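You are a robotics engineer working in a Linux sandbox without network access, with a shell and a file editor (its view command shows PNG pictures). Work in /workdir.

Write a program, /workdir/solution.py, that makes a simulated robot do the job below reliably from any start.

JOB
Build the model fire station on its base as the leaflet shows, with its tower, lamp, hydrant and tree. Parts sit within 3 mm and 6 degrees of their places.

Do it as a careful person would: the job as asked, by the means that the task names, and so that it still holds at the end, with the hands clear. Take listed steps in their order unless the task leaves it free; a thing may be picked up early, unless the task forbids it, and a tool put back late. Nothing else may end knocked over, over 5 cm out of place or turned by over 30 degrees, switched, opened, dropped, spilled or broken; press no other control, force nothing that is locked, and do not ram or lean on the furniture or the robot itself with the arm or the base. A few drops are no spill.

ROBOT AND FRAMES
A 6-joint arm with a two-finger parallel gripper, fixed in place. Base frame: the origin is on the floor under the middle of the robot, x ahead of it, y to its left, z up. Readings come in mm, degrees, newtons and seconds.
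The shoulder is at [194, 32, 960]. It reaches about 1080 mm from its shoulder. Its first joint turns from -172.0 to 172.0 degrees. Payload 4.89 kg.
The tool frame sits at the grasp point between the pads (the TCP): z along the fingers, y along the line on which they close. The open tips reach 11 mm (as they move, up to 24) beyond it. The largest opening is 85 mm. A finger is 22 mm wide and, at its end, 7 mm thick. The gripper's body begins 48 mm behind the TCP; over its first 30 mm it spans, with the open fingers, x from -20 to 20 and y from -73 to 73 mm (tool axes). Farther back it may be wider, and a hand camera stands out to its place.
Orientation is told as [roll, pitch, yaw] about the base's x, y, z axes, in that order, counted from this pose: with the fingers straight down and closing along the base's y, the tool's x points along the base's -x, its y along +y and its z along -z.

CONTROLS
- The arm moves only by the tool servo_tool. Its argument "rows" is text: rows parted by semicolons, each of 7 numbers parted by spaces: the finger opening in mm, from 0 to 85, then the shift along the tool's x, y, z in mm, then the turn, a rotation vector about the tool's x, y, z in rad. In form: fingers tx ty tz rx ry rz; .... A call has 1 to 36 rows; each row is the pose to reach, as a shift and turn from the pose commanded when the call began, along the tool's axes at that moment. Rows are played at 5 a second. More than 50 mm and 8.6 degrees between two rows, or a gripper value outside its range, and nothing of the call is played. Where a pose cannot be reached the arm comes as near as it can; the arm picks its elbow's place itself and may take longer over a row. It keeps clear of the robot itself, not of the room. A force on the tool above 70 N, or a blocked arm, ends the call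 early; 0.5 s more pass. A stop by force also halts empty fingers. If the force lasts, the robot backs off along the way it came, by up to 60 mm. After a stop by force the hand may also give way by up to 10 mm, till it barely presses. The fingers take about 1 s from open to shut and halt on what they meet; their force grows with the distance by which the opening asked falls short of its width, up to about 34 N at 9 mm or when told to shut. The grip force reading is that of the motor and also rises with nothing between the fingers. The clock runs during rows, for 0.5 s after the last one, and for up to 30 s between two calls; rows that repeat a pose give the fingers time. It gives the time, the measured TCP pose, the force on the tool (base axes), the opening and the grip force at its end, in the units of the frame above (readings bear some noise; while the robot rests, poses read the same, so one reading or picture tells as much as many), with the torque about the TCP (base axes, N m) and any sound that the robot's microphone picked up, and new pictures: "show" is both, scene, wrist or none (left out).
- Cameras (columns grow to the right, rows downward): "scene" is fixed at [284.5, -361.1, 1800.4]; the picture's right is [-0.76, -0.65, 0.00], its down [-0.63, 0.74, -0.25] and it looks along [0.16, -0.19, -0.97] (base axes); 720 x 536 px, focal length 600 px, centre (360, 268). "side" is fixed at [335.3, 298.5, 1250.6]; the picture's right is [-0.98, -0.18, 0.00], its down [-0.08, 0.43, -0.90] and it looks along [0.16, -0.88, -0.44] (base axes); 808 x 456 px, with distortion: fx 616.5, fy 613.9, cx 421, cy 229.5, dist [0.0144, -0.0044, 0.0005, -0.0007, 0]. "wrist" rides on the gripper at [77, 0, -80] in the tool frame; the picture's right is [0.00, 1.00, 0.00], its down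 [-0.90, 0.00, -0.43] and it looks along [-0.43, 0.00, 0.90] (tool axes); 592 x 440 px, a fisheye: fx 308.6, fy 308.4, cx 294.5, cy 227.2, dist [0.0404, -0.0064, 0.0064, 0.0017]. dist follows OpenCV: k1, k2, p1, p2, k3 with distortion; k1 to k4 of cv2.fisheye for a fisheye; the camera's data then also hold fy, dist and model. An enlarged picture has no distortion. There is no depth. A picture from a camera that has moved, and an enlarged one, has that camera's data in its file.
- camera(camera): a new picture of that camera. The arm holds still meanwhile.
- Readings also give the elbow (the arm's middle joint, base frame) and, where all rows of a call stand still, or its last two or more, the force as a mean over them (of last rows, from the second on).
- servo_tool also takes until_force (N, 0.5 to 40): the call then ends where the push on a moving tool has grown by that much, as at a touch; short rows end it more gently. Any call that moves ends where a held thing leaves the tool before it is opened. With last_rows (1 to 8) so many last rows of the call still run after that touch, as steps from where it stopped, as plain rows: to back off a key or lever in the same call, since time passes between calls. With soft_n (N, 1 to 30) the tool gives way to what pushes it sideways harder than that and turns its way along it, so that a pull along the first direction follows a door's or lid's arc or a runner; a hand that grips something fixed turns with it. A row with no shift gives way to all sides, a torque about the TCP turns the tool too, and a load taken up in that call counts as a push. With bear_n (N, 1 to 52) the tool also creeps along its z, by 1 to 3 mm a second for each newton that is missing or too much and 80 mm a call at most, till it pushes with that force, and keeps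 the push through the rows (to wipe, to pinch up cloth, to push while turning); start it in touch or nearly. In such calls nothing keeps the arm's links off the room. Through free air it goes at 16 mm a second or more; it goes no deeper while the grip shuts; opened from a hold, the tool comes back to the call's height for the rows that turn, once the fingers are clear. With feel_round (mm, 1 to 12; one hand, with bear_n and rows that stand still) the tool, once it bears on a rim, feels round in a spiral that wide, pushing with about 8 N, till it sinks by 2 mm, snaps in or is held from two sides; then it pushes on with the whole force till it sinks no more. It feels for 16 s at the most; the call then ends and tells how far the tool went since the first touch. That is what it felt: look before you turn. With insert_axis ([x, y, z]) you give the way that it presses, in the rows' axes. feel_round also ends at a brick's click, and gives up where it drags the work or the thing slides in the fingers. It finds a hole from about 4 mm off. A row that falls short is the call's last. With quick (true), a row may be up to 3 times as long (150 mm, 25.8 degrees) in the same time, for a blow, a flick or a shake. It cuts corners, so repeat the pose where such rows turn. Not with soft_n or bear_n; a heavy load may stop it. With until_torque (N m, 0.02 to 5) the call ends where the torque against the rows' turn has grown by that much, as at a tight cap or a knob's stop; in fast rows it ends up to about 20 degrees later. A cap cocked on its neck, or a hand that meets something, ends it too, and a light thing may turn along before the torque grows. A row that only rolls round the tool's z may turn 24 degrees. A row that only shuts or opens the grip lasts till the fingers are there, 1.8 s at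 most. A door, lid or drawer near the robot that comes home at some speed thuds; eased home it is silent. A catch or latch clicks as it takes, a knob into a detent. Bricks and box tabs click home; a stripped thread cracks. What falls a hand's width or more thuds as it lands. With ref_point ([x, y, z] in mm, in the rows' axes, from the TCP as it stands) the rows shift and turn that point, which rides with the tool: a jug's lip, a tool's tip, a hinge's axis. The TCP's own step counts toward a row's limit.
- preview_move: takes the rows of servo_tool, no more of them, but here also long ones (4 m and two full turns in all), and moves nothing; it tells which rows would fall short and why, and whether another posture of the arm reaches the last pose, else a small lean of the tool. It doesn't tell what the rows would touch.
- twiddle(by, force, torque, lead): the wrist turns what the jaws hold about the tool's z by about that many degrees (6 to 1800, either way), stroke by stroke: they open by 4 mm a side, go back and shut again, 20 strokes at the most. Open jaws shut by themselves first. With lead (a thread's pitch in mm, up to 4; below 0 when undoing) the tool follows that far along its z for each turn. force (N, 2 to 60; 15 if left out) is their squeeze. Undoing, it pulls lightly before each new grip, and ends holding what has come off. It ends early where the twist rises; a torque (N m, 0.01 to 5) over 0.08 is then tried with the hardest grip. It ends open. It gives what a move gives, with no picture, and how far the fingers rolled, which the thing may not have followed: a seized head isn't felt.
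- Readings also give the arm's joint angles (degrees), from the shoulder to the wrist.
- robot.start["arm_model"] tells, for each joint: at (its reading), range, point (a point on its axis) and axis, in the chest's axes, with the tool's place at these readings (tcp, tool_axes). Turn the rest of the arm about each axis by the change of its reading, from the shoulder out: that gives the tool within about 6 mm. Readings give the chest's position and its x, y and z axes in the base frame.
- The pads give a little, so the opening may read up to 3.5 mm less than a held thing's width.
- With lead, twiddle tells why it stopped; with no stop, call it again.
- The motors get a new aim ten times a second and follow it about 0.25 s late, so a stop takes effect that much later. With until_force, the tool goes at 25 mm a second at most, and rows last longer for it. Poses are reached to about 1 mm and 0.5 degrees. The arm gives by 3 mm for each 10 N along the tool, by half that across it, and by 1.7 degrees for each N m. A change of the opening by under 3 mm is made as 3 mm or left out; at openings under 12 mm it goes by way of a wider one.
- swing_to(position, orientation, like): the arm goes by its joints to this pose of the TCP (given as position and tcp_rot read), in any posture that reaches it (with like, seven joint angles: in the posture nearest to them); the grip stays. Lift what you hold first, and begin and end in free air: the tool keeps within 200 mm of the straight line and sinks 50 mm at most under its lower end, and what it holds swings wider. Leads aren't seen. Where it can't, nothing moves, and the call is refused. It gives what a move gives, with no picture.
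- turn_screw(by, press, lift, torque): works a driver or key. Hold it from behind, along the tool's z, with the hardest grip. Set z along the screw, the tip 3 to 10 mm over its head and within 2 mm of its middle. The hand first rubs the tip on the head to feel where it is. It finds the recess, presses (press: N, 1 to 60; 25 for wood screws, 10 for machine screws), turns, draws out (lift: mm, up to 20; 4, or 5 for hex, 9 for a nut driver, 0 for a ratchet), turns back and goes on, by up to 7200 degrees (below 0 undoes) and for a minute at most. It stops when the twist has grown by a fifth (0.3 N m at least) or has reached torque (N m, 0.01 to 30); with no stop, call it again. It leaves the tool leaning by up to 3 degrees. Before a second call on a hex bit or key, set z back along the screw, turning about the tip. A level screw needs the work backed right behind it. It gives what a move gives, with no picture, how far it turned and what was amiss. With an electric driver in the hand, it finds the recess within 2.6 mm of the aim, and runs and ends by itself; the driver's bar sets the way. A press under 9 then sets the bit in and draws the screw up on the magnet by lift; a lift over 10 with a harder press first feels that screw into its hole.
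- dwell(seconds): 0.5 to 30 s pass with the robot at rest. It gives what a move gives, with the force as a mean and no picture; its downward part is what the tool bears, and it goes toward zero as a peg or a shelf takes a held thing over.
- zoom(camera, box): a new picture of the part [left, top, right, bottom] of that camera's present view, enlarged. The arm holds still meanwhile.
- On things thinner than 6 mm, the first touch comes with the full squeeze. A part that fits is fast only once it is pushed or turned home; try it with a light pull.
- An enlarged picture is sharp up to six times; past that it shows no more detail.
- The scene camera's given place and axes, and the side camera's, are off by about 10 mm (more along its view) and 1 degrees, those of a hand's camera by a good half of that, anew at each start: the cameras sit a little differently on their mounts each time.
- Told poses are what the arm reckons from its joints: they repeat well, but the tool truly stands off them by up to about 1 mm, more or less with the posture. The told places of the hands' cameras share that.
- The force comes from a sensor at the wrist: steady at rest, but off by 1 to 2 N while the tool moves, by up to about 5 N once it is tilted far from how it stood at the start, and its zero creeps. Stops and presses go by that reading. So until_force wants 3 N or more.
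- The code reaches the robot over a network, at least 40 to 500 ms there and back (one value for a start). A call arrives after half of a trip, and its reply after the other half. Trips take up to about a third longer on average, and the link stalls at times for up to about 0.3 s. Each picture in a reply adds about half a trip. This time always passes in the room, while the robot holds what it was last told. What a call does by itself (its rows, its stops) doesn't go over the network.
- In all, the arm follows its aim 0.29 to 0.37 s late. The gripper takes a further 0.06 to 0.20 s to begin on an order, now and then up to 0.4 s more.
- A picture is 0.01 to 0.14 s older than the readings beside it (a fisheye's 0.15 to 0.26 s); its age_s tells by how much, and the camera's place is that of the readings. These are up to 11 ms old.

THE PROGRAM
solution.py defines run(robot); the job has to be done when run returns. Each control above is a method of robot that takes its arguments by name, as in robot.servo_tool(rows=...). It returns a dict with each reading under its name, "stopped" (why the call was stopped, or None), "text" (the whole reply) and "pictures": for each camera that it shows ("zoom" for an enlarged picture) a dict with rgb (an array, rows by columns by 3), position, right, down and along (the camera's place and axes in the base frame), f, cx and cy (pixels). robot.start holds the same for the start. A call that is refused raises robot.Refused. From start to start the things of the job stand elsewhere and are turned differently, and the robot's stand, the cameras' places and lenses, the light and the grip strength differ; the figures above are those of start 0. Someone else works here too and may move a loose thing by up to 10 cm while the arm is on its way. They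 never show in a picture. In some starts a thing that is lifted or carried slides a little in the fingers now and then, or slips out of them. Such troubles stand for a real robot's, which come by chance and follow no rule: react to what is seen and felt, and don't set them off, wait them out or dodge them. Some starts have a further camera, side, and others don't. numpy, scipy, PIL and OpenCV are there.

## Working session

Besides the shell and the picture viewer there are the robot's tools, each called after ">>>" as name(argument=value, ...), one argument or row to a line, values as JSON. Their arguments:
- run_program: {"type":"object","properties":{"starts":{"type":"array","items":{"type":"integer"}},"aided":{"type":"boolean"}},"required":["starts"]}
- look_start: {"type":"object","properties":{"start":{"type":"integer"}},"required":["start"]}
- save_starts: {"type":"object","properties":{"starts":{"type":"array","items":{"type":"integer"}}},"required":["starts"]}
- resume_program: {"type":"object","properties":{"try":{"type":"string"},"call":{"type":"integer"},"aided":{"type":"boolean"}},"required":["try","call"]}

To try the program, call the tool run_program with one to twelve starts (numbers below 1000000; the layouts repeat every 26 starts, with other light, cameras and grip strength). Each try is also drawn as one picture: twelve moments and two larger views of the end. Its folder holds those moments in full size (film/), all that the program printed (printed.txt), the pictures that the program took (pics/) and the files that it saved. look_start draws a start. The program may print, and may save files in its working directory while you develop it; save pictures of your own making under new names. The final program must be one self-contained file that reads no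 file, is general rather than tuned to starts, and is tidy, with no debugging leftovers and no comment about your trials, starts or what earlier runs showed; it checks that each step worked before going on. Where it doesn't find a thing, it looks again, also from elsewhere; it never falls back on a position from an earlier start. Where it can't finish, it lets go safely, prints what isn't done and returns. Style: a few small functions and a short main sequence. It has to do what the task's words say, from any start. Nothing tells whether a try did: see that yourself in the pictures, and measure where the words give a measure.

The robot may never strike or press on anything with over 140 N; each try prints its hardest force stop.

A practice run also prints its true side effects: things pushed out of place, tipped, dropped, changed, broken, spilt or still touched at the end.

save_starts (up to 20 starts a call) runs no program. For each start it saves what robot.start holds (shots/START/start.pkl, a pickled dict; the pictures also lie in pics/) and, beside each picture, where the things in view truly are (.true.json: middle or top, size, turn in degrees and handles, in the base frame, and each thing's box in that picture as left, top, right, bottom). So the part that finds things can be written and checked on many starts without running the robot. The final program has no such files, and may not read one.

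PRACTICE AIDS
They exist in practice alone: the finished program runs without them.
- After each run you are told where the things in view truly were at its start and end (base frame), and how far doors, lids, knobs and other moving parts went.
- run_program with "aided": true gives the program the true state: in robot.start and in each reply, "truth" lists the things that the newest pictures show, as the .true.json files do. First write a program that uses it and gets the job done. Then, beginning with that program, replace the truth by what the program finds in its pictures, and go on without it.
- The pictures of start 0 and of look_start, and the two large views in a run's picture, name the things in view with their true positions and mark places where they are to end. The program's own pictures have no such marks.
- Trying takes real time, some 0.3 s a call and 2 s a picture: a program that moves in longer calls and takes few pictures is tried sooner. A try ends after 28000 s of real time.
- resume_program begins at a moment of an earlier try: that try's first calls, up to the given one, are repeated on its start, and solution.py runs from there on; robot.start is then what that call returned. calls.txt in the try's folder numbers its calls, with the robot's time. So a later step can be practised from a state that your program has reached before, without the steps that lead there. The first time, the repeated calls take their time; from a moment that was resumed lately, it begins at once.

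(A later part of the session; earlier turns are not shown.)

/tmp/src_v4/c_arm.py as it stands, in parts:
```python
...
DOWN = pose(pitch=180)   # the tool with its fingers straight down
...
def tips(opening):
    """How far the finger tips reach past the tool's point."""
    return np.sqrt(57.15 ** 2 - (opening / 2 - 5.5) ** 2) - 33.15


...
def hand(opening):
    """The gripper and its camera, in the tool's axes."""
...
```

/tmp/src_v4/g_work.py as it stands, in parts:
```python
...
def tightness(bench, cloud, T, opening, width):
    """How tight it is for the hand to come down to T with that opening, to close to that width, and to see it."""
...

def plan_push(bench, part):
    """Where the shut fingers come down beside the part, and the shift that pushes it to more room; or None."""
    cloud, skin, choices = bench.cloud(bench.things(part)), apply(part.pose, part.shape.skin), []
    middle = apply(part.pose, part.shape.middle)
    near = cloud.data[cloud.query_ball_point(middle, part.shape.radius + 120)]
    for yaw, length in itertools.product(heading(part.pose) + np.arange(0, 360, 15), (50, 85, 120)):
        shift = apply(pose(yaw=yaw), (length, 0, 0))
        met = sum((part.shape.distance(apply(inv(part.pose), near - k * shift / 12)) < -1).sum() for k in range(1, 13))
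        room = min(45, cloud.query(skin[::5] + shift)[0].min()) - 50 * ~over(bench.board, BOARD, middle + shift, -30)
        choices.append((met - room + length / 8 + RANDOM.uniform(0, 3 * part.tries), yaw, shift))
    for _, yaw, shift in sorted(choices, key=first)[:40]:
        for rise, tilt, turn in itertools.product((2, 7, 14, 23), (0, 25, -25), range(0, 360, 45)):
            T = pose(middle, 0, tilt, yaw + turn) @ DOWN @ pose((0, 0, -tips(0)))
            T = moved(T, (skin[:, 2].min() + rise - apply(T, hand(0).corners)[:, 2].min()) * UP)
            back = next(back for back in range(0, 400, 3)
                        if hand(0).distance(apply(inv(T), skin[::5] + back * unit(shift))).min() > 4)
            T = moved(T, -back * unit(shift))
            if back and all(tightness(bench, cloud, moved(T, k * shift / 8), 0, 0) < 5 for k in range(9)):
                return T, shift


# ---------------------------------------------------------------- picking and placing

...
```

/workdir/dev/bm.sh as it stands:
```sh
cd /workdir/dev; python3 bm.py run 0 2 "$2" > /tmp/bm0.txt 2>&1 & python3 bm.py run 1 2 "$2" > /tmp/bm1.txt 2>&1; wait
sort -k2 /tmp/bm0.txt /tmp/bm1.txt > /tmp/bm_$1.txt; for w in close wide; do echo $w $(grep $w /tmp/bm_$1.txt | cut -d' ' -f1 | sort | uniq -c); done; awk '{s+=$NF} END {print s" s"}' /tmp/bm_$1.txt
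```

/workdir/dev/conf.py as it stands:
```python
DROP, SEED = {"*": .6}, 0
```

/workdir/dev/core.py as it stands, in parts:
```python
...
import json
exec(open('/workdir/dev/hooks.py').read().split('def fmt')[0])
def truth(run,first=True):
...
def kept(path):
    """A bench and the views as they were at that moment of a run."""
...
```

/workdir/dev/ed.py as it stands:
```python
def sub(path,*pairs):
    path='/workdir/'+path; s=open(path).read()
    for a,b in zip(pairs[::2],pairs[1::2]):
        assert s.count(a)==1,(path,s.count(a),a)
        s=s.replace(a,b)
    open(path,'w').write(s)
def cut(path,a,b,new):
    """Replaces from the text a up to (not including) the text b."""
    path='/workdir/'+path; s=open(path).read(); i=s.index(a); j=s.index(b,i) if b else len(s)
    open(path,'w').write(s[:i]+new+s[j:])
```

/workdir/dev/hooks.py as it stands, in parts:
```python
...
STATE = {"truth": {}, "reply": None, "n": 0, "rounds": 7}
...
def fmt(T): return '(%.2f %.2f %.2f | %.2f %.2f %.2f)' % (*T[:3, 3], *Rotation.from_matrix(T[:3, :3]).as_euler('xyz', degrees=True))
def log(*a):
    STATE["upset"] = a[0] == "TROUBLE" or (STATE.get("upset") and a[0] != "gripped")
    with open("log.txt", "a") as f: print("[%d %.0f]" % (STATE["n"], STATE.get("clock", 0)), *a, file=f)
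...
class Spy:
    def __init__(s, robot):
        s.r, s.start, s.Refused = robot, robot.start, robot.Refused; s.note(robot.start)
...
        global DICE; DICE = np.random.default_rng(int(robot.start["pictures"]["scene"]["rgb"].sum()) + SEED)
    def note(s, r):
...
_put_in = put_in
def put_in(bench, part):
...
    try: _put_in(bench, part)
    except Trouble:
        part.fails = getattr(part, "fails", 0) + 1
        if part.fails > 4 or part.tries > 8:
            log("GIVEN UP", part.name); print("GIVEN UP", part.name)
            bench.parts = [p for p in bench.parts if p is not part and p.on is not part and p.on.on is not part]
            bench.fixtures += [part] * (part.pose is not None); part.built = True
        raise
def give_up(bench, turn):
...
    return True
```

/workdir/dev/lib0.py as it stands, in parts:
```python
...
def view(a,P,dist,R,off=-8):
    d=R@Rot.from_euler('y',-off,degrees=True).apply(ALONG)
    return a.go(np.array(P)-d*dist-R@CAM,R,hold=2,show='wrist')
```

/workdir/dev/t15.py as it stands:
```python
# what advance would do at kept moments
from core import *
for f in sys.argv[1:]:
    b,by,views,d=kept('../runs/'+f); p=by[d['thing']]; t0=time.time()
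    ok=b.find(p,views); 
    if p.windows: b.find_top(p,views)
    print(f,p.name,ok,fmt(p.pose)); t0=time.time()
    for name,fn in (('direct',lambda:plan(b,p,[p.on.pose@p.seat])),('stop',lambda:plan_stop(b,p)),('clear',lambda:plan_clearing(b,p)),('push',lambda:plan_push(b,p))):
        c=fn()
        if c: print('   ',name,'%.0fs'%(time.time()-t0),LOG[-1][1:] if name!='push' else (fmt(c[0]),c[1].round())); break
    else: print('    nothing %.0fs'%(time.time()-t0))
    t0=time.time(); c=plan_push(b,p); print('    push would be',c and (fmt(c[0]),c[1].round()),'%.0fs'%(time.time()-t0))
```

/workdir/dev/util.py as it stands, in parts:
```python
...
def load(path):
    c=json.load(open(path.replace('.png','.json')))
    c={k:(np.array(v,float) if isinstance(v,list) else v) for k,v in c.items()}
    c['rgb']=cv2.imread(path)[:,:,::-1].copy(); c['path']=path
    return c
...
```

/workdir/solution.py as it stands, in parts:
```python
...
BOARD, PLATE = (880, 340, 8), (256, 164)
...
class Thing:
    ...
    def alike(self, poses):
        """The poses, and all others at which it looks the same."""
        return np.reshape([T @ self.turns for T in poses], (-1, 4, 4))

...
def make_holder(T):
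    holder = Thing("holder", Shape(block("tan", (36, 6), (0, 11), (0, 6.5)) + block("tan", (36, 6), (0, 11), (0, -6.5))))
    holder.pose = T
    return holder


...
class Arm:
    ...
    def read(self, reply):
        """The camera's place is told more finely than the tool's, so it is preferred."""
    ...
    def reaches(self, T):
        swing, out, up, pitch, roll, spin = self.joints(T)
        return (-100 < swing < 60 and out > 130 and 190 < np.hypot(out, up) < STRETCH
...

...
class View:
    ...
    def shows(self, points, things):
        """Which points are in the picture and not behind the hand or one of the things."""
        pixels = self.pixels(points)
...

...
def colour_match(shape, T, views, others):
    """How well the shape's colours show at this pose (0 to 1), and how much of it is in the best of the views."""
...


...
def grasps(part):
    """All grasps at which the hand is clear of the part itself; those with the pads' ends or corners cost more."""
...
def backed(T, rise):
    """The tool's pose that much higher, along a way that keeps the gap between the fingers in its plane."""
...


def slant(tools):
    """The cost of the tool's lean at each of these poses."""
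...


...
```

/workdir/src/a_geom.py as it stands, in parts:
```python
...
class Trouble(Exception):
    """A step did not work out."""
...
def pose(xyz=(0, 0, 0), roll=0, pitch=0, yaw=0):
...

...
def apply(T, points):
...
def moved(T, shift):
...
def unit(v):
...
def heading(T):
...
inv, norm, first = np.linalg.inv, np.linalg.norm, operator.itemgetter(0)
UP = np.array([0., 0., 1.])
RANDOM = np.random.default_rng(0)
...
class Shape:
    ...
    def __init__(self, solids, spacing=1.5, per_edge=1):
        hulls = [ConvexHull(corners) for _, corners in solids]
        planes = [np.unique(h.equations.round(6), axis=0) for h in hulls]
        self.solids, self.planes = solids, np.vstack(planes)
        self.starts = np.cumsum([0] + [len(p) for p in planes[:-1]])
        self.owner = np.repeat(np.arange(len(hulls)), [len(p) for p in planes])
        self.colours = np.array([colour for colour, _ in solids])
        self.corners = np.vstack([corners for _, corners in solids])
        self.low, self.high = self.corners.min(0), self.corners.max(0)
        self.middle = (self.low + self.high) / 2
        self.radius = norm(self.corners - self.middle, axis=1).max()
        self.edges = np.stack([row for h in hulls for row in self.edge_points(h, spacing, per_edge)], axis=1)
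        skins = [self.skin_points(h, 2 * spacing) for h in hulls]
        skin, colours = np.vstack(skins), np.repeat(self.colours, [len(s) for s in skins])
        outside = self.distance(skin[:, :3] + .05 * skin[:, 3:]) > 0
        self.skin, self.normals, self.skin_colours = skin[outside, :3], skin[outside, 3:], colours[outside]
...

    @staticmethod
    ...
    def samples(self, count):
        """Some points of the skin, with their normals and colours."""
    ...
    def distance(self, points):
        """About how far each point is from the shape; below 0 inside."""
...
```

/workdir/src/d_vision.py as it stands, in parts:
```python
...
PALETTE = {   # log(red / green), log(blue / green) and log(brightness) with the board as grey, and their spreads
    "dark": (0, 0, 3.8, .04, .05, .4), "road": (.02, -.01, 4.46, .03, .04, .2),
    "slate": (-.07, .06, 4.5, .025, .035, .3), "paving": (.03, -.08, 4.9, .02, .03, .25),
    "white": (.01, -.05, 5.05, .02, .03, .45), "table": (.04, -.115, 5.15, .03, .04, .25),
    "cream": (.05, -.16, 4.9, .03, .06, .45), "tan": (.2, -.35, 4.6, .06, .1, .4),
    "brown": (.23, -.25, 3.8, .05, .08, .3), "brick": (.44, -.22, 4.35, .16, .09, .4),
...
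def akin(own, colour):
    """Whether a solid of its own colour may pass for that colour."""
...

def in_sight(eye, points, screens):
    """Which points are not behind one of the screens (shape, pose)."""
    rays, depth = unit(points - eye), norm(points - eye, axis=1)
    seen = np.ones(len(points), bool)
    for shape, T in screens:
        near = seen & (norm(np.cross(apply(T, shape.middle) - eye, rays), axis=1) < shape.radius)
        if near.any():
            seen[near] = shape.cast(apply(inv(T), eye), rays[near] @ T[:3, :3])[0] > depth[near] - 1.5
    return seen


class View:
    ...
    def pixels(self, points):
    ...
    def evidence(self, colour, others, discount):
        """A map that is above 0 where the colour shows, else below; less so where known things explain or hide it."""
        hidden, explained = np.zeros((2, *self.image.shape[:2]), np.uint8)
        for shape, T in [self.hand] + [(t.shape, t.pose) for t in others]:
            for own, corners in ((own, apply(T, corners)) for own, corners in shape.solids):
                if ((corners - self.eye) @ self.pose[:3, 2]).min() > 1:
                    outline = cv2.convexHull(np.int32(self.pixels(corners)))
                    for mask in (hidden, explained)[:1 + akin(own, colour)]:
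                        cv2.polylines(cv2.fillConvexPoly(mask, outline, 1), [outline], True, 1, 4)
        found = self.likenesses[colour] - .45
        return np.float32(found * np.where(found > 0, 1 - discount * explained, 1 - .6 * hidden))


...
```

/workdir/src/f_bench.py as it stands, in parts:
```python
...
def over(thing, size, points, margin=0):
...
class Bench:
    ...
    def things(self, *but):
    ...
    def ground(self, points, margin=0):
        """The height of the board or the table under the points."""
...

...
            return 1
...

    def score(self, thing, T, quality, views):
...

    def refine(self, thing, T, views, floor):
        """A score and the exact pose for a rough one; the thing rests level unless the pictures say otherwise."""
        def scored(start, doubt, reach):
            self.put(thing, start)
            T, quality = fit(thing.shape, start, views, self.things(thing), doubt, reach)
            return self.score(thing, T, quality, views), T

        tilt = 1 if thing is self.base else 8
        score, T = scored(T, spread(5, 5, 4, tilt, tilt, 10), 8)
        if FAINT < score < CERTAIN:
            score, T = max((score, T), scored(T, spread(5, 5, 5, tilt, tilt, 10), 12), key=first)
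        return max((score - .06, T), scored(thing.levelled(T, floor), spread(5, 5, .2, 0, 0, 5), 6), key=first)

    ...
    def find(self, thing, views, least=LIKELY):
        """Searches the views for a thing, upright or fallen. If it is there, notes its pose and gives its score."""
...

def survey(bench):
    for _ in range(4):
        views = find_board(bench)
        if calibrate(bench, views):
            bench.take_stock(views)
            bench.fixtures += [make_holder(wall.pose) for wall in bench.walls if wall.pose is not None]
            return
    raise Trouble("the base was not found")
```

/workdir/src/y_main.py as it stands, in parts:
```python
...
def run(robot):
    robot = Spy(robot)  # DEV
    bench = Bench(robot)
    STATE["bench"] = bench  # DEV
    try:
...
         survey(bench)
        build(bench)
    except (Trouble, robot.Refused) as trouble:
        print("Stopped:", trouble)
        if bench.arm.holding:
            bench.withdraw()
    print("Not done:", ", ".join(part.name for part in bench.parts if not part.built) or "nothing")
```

```bash
cd /workdir/dev; python3 - <<'EOF'
from ed import *
cut('src/f_bench.py','    def score(self','    def refine(self','''    def possible(self, thing, T):
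        """From 0 to 1: a thing rests on something, and is neither sunk into the ground nor inside another."""
        shape, skin, inside = thing.shape, apply(T, thing.shape.skin), 0
        if not thing.on or thing.on.pose is not None and norm((thing.on.pose @ thing.seat - T)[:3, 3]) < 8:
            return 1
        heights = np.where(over(self.board, BOARD, skin, 20), skin[:, 2] - self.ground(skin, -4), 0)
        gap = heights.min()
        for other in self.things(thing, self.leaflet):
            points = apply(inv(T) @ other.pose, other.shape.skin - 2 * other.shape.normals)
            distances = shape.distance(points[norm(points - shape.middle, axis=1) < shape.radius + 10])
            gap, inside = distances.min(initial=gap), inside + np.sum(distances < -.7)
        return (gap < 10 and np.mean(heights < -3) < .03) / (1 + (inside / 40) ** 2)

    def score(self, thing, T, quality, views):
        """How likely the thing is at T: its edges and colours show, and not just those of a like thing behind it."""
        others, points = self.things(thing), apply(T, thing.shape.samples(100)[0])
        match, shown = colour_match(thing.shape, T, views, others)
        like = [t for t in self.things(thing, self.base, self.leaflet) if akin(t.shape.colour, thing.shape.colour)]
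        fresh = (sum(view.shows(3 * points - 2 * view.eye, like).sum() for view in views)
                 / max(1, sum(view.shows(points, []).sum() for view in views)))
        return quality * match * min(1, .2 + 2 * shown) * min(1, .4 + 1.5 * fresh) * self.possible(thing, T)

''')
sub('src/a_geom.py','''colours[outside]
''','''colours[outside]
        self.colour = max(set(colours), key=list(self.skin_colours).count)
''')
sub('src/y_main.py','''        survey(bench)
''','''        if not resumed(bench):  # DEV
         survey(bench)
''')
sub('dev/hooks.py','''        global DICE;''','''        if RESUME: s.start = {**robot.start, **RESUME["start"], "pictures": {**robot.servo_tool(rows="85 0 0 0 0 0 0", show="both")["pictures"]}}; globals()["DICE"] = np.random.default_rng(SEED); return
        global DICE;''','''def give_up(bench, turn):
    return False
''','''def give_up(bench, turn):
    return bool(RESUME) and all(p.built for p in bench.parts if p.name in RESUME["until"])
def resumed(bench):
    if not RESUME: return False
    R = RESUME; bench.gain, bench.correction, bench.scale = np.array(R["gain"]), pose(R["cal"][:3], *R["cal"][3:6]), R["cal"][6]
    bench.board.pose = bench.leaflet.pose = np.array(R["board"]); bench.fixtures += [make_holder(np.array(T)) for T in R["holders"]]
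    for t in [bench.base] + bench.parts:
        T, t.built = R["poses"].get(t.name, (None, True)); t.pose = T and np.array(T); t.tries = int(t.name in R["until"])
    bench.parts = [p for p in bench.parts if p.name in R["poses"]]; STATE["first"] = 1
    return True
''','''    try: _put_in(bench, part)
''','''    if STATE.pop("first", 0) or give_up(bench, 0): raise Trouble("resumed or done")
    try: _put_in(bench, part)
''')
EOF
cat > ../mk.sh <<'EOF'
#!/bin/bash
cd /workdir
if [ "$1" = final ]; then cat src/[a-z]_*.py | grep -v '# DEV$' | sed 's/^         survey(bench)/        survey(bench)/' > solution.py; else cat src/[a-z]_*.py dev/hooks.py dev/conf.py > solution.py; fi
python3 -m py_compile solution.py && wc -l solution.py
EOF
cat > rs.py <<'EOF'
# rs.py RUN k until... : writes conf.py for a resume at call k
import sys,re,json,pickle,os,numpy as np
run,k=f'/workdir/runs/{sys.argv[1]}',int(sys.argv[2]); d=pickle.load(open(f'{run}/k{k:04d}.pkl','rb')); L=open(run+'/log.txt').read().split('\n')
num=lambda s:[float(x) for x in re.findall(r'-?\d+\.\d*',s)]; s=json.loads(open(run+'/replies.txt').readline())
R=dict(gain=num([l for l in L if ' gain ' in l][-1].split('gain')[1]),cal=num([l for l in L if 'calibrated' in l][-1].split('calibrated')[1])[:7],board=d['board'].tolist(),holders=[h.tolist() for h in d['holders']],
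 poses={n:(None if T is None else T.tolist(),bool(b)) for n,(T,b) in d['poses'].items()},until=sys.argv[3:],start={n:s[n] for n in('chest position','arm_model')})
last=[r for r in map(json.loads,open(run+'/replies.txt')) if r['n']<=k and 'position' in r][-1]
R['start'].update({n:last[n] for n in('position','tcp_rot','grip_width','grasp_force','ft_force')})
open('/workdir/dev/conf.py','w').write(f'DROP, SEED = {{}}, 0\nRESUME = {R!r}\n'); os.system('/workdir/mk.sh')
EOF
cat > t16.py <<'EOF'
from core import *
b,by,views,d=kept('../runs/032_start141/k0558.pkl'); p=by['tree']; print(b.find(p,views),fmt(inv(b.base.pose)@p.pose),(inv(b.base.pose)@p.pose)[:3,2].round(2))
cloud=b.cloud(b.things(p)); out=[]
for g in grasps(p):
    S=p.alike([p.pose])
    for c,T in zip(slant(S@g.hold),S):
        if c<9:
            H=T@g.hold; gaps=[b.gap(backed(H,r),g.openings[-1],cloud) for r in (0,20,45,75)]
            out.append((min(gaps),np.round(gaps,1).tolist(),round(c,1),b.arm.reaches(H),fmt(g.hold)))
for o in sorted(out,key=first)[::-1][:6]: print(o)
EOF
python3 t16.py; timeout 400 bash bm.sh new '53/k0362|7/k01|8/k0045|12/k0369|12/k07|13/k0163|19/k0098'; cat /tmp/bm_new.txt
```

```text
0.601150064301675 (49.21 -29.98 38.72 | 101.94 70.80 144.69) [ 0.72  0.69 -0.07]
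(np.float64(-3.624016963497205), [-3.6, 6.5, 20.0, 20.0], np.float64(6.4), np.True_, '(20.44 0.00 43.32 | 0.00 -78.00 0.00)')
(np.float64(-3.6240169634973185), [-3.6, 6.5, 20.0, 20.0], np.float64(6.4), np.True_, '(-20.44 0.00 43.32 | 0.00 78.00 0.00)')
(np.float64(-3.7522942197245115), [-3.8, 4.9, 20.0, 20.0], np.float64(6.4), np.True_, '(-19.30 0.00 32.50 | -0.00 90.00 0.00)')
(np.float64(-3.7522942197245115), [-3.8, 4.9, 20.0, 20.0], np.float64(6.4), np.True_, '(-18.80 0.00 40.00 | -0.00 90.00 0.00)')
(np.float64(-3.752294219724625), [-3.8, 4.9, 20.0, 20.0], np.float64(6.4), np.True_, '(19.30 0.00 32.50 | 0.00 -90.00 0.00)')
(np.float64(-3.752294219724625), [-3.8, 4.9, 20.0, 20.0], np.float64(6.4), np.True_, '(18.80 0.00 40.00 | 0.00 -90.00 0.00)')
close 1 OK 1 near
wide 3 OK 4 near
74 s
OK  023_start19/k0098 right wall wide tilt 20 z 793.0 score 0.82 err 1 0 2s
OK  032_start12/k0369 name wall wide tilt 69 z 756.0 score 0.43 err 2 3 13s
OK  032_start12/k0774 spire wide tilt 127 z 759.0 score 0.80 err 4 0 1s
OK  032_start12/k0780 spire close tilt 127 z 759.0 score 0.84 err 4 1 0s
near 023_start53/k0362 belfry wide tilt 90 z 765.0 score 0.43 err 2 90 12s
near 024_start7/k0127 right wall wide tilt 51 z 796.0 score 0.36 err 17 39 13s
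near 024_start7/k0155 right wall close tilt 51 z 796.0 score 0.37 err 14 39 12s
near 024_start8/k0045 long wall wide tilt 84 z 795.0 score 0.43 err 19 6 12s
near 032_start13/k0163 left wall wide tilt 83 z 745.0 score 0.58 err 7 5 9s
```

```bash
cd /workdir/dev; python3 - <<'EOF'
from ed import *
cut('src/d_vision.py','            for own, corners in ((own','        found = self.likenesses','''            for own, corners in shape.solids:
                (length, _, height), corners = np.ptp(corners, axis=0), apply(T, corners)
                backdrop = length > 200 or height < 1
                if ((corners - self.eye) @ self.pose[:3, 2]).min() > 1:
                    outline = cv2.convexHull(np.int32(self.pixels(corners)))
                    for mask in itertools.compress((hidden, explained), (not backdrop, akin(own, colour))):
                        cv2.polylines(cv2.fillConvexPoly(mask, outline, 1), [outline], True, 1, 4)
''')
cut('src/g_work.py','def plan_push(','# ---------------------------------------------------------------- picking','''def ways_out(bench, part, cloud):
    """Level shifts of the part, first those that meet nothing and end with much room on the board."""
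    skin, middle, choices = apply(part.pose, part.shape.samples(400)[0]), apply(part.pose, part.shape.middle), []
    near = cloud.data[cloud.query_ball_point(middle, part.shape.radius + 120)]
    for yaw, length in itertools.product(heading(part.pose) + np.arange(0, 360, 15), (50, 85, 120)):
        shift = apply(pose(yaw=yaw), (length, 0, 0))
        met = sum(np.sum(part.shape.distance(apply(inv(part.pose), near - k * shift / 12)) < -1) for k in range(1, 13))
        room = min(45, cloud.query(skin + shift)[0].min()) - 200 * ~over(bench.board, BOARD, middle + shift, -30)
        choices.append((met - room + length / 8 + RANDOM.uniform(0, 3 * part.tries), shift))
    return [shift for cost, shift in sorted(choices, key=first) if cost < 120][:25]


def plan_push(bench, part):
    """Where the shut fingers come down beside the part, and the shift that pushes it free; or None."""
    cloud, skin = bench.cloud(bench.things(part)), apply(part.pose, part.shape.samples(600)[0])
    for shift, freedom in itertools.product(ways_out(bench, part, cloud), np.linspace(0, 1, 100) ** 2):
        spot = skin.mean(0) + freedom * (RANDOM.choice(skin) - skin.mean(0))
        T = pose(spot, *freedom * RANDOM.uniform(-40, 40, 2), RANDOM.uniform(0, 360)) @ DOWN @ pose((0, 0, -tips(0)))
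        T = moved(T, (skin[:, 2].min() + 2 + freedom * RANDOM.uniform(0, 25) - apply(T, hand(0).corners)[:, 2].min()) * UP)
        back = next(k for k in itertools.count(0, 4) if hand(0).distance(apply(inv(T), skin + k * unit(shift))).min() > 4)
        T = moved(T, -back * unit(shift))
        if back and all(tightness(bench, cloud, moved(T, k * shift / 8), 0, 0) < np.inf for k in range(9)):
            return T, shift


''')
EOF
python3 t15.py 032_start141/k0558.pkl | cut -c1-200; timeout 400 bash bm.sh new '7/k01|8/k0045|10/k0048|13/k0048|13/k0127|13/k0079'; cat /tmp/bm_new.txt; python3 rs.py 032_start10 48 "long wall"
```

```text
032_start141/k0558.pkl tree 0.601150064301675 (516.33 -594.42 786.85 | 101.94 70.80 55.60)
    push 18s ('(497.94 -578.27 808.25 | -151.55 14.61 -147.08)', array([  22., -118.,    0.]))
    push would be None 17s
close 1 near
wide 1 BAD 2 OK 3 near
76 s
OK  032_start10/k0048 long wall wide tilt 42 z 862.0 score 0.74 err 0 0 9s
OK  032_start13/k0048 long wall wide tilt 42 z 865.0 score 0.67 err 1 1 5s
near 024_start7/k0127 right wall wide tilt 51 z 796.0 score 0.37 err 17 39 14s
near 024_start7/k0155 right wall close tilt 51 z 796.0 score 0.31 err 14 32 12s
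near 024_start8/k0045 long wall wide tilt 84 z 795.0 score 0.46 err 21 6 8s
near 032_start13/k0079 tower wide tilt 80 z 780.0 score 0.58 err 4 19 15s
BAD 032_start13/k0127 long wall wide tilt 36 z 803.0 score 0.29 err 33 53 13s
1433 solution.py
```

>>> resume_program(
  try="032_start10",
  call=48,
  aided=true,
)

```text
start 10: the program crashed; ended at 175 s after 10 calls; force stops 0; side effects: none; picture: runs/033_start10/film.png
truly, at the start (base frame, mm): diorama base middle [494.0, -512.0, 803.0], turned -90.0 degrees; long brick wall middle [566.0, -267.0, 790.0], turned -90.0 degrees; short brick wall middle [491.0, -312.0, 790.0], turned -90.0 degrees; short brick wall middle [492.0, -212.0, 790.0], turned -90.0 degrees; red bay door middle [414.0, -312.0, 774.0], turned -90.0 degrees; red bay door middle [415.0, -212.0, 774.0], turned -90.0 degrees; name wall middle [341.0, -447.0, 764.0], turned -90.0 degrees; station roof middle [487.0, -847.0, 761.0], turned 125.0 degrees; hose tower middle [300.0, -836.0, 803.0], turned 94.0 degrees; belfry middle [280.0, -747.0, 767.0], turned -1.0 degrees; green spire middle [292.0, -564.0, 765.0], turned 107.0 degrees; street lamp middle [293.0, -633.0, 782.0], turned -137.0 degrees; hydrant middle [291.0, -304.0, 757.0], turned -129.0 degrees; model tree middle [378.0, -453.0, 783.0], turned 74.0 degrees
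truly, at the end (base frame, mm): diorama base middle [494.0, -512.0, 803.0], turned -90.0 degrees; long brick wall middle [554.0, -466.0, 862.0], turned -82.0 degrees; short brick wall middle [491.0, -312.0, 790.0], turned -90.0 degrees; short brick wall middle [492.0, -212.0, 790.0], turned -90.0 degrees; red bay door middle [414.0, -312.0, 774.0], turned -90.0 degrees; red bay door middle [415.0, -212.0, 774.0], turned -90.0 degrees; name wall middle [341.0, -447.0, 764.0], turned -90.0 degrees; station roof middle [487.0, -847.0, 761.0], turned 125.0 degrees; hose tower middle [300.0, -836.0, 803.0], turned 94.0 degrees; belfry middle [280.0, -747.0, 767.0], turned -1.0 degrees; green spire middle [292.0, -564.0, 765.0], turned 107.0 degrees; street lamp middle [293.0, -633.0, 782.0], turned -137.0 degrees; hydrant middle [291.0, -304.0, 757.0], turned -129.0 degrees; model tree middle [378.0, -453.0, 783.0], turned 74.0 degrees; black work board middle [436.0, -512.0, 749.0], turned -90.0 degrees
Looking again: resumed or done
Traceback (most recent call last):
  File "solution.py", line 1344, in run
    build(bench)
    ~~~~~^^^^^^^
  File "solution.py", line 1323, in build
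    bench.find(bench.base, views)
    ~~~~~~~~~~^^^^^^^^^^^^^^^^^^^
  File "solution.py", line 891, in find
    score, T = self.refine(thing, T, views, floor)
               ~~~~~~~~~~~^^^^^^^^^^^^^^^^^^^^^^^^
  File "solution.py", line 867, in refine
    score, T = scored(T, spread(5, 5, 4, tilt, tilt, 10), 8)
               ~~~~~~^^^^^^^^^^^^^^^^^^^^^^^^^^^^^^^^^^^^^^^
  File "solution.py", line 864, in scored
    return self.score(thing, T, quality, views), T
           ~~~~~~~~~~^^^^^^^^^^^^^^^^^^^^^^^^^^
  File "solution.py", line 854, in score
    like = [t for t in self.things(thing, self.base, self.leaflet) if akin(t.shape.colour, thing.shape.colour)]
                                                                      ~~~~^^^^^^^^^^^^^^^^^^^^^^^^^^^^^^^^^^^^
  File "solution.py", line 487, in akin
    return own == "printed" or own in PALETTE and norm(np.subtract(PALETTE[own], PALETTE[colour])[:2]) < .28 or \
                                                                                 ~~~~~~~^^^^^^^^
KeyError: np.str_('dull')
```

```bash
cd /workdir/dev; python3 - <<'EOF'
from ed import *
sub('src/a_geom.py','max(set(colours), key=list(self.skin_colours).count)','max(set(colours) - {"dull"}, key=list(self.skin_colours).count, default="dull")')
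cut('src/d_vision.py','    return own == "printed"','def in_sight(','''    if own not in PALETTE:
        return own == "printed"
    one, two = np.array([PALETTE[own], PALETTE[colour]])
    return all(abs(one - two)[:3] < 1.6 * (one + two)[3:])


''')
EOF
python3 rs.py 032_start10 48 "long wall"
```

```text
1435 solution.py
```

>>> resume_program(
  try="032_start10",
  call=48,
  aided=true,
)

```text
start 10: the program ran to its end; ended at 341 s after 53 calls; force stops 0; side effects: none; picture: runs/034_start10/film.png
truly, at the start (base frame, mm): diorama base middle [494.0, -512.0, 803.0], turned -90.0 degrees; long brick wall middle [566.0, -267.0, 790.0], turned -90.0 degrees; short brick wall middle [491.0, -312.0, 790.0], turned -90.0 degrees; short brick wall middle [492.0, -212.0, 790.0], turned -90.0 degrees; red bay door middle [414.0, -312.0, 774.0], turned -90.0 degrees; red bay door middle [415.0, -212.0, 774.0], turned -90.0 degrees; name wall middle [341.0, -447.0, 764.0], turned -90.0 degrees; station roof middle [487.0, -847.0, 761.0], turned 125.0 degrees; hose tower middle [300.0, -836.0, 803.0], turned 94.0 degrees; belfry middle [280.0, -747.0, 767.0], turned -1.0 degrees; green spire middle [292.0, -564.0, 765.0], turned 107.0 degrees; street lamp middle [293.0, -633.0, 782.0], turned -137.0 degrees; hydrant middle [291.0, -304.0, 757.0], turned -129.0 degrees; model tree middle [378.0, -453.0, 783.0], turned 74.0 degrees
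truly, at the end (base frame, mm): diorama base middle [494.0, -512.0, 803.0], turned -90.0 degrees; long brick wall middle [556.0, -477.0, 810.0], turned -90.0 degrees; short brick wall middle [491.0, -312.0, 790.0], turned -90.0 degrees; short brick wall middle [492.0, -212.0, 790.0], turned -90.0 degrees; red bay door middle [414.0, -312.0, 774.0], turned -90.0 degrees; red bay door middle [415.0, -212.0, 774.0], turned -90.0 degrees; name wall middle [341.0, -447.0, 764.0], turned -90.0 degrees; station roof middle [487.0, -847.0, 761.0], turned 125.0 degrees; hose tower middle [300.0, -836.0, 803.0], turned 94.0 degrees; belfry middle [280.0, -747.0, 767.0], turned -1.0 degrees; green spire middle [292.0, -564.0, 765.0], turned 107.0 degrees; street lamp middle [293.0, -633.0, 782.0], turned -137.0 degrees; hydrant middle [291.0, -304.0, 757.0], turned -129.0 degrees; model tree middle [378.0, -453.0, 783.0], turned 74.0 degrees; leaflet middle [725.0, -537.0, 873.0], turned -91.0 degrees; black work board middle [436.0, -512.0, 749.0], turned -90.0 degrees
Looking again: resumed or done
Looking again: resumed or done
Not done: left wall, right wall, left door, right door, name wall, roof, tower, belfry, spire, tree, hydrant, lamp
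```

```bash
cd /workdir; printf 'DROP, SEED, RESUME = {}, 0, None\n' > dev/conf.py; ./mk.sh; rm -rf /tmp/src_v5; cp -r src /tmp/src_v5; df -h /workdir | tail -1
```

```text
1434 solution.py
/dev/vda        252G  7.1G   75G   9% /
```

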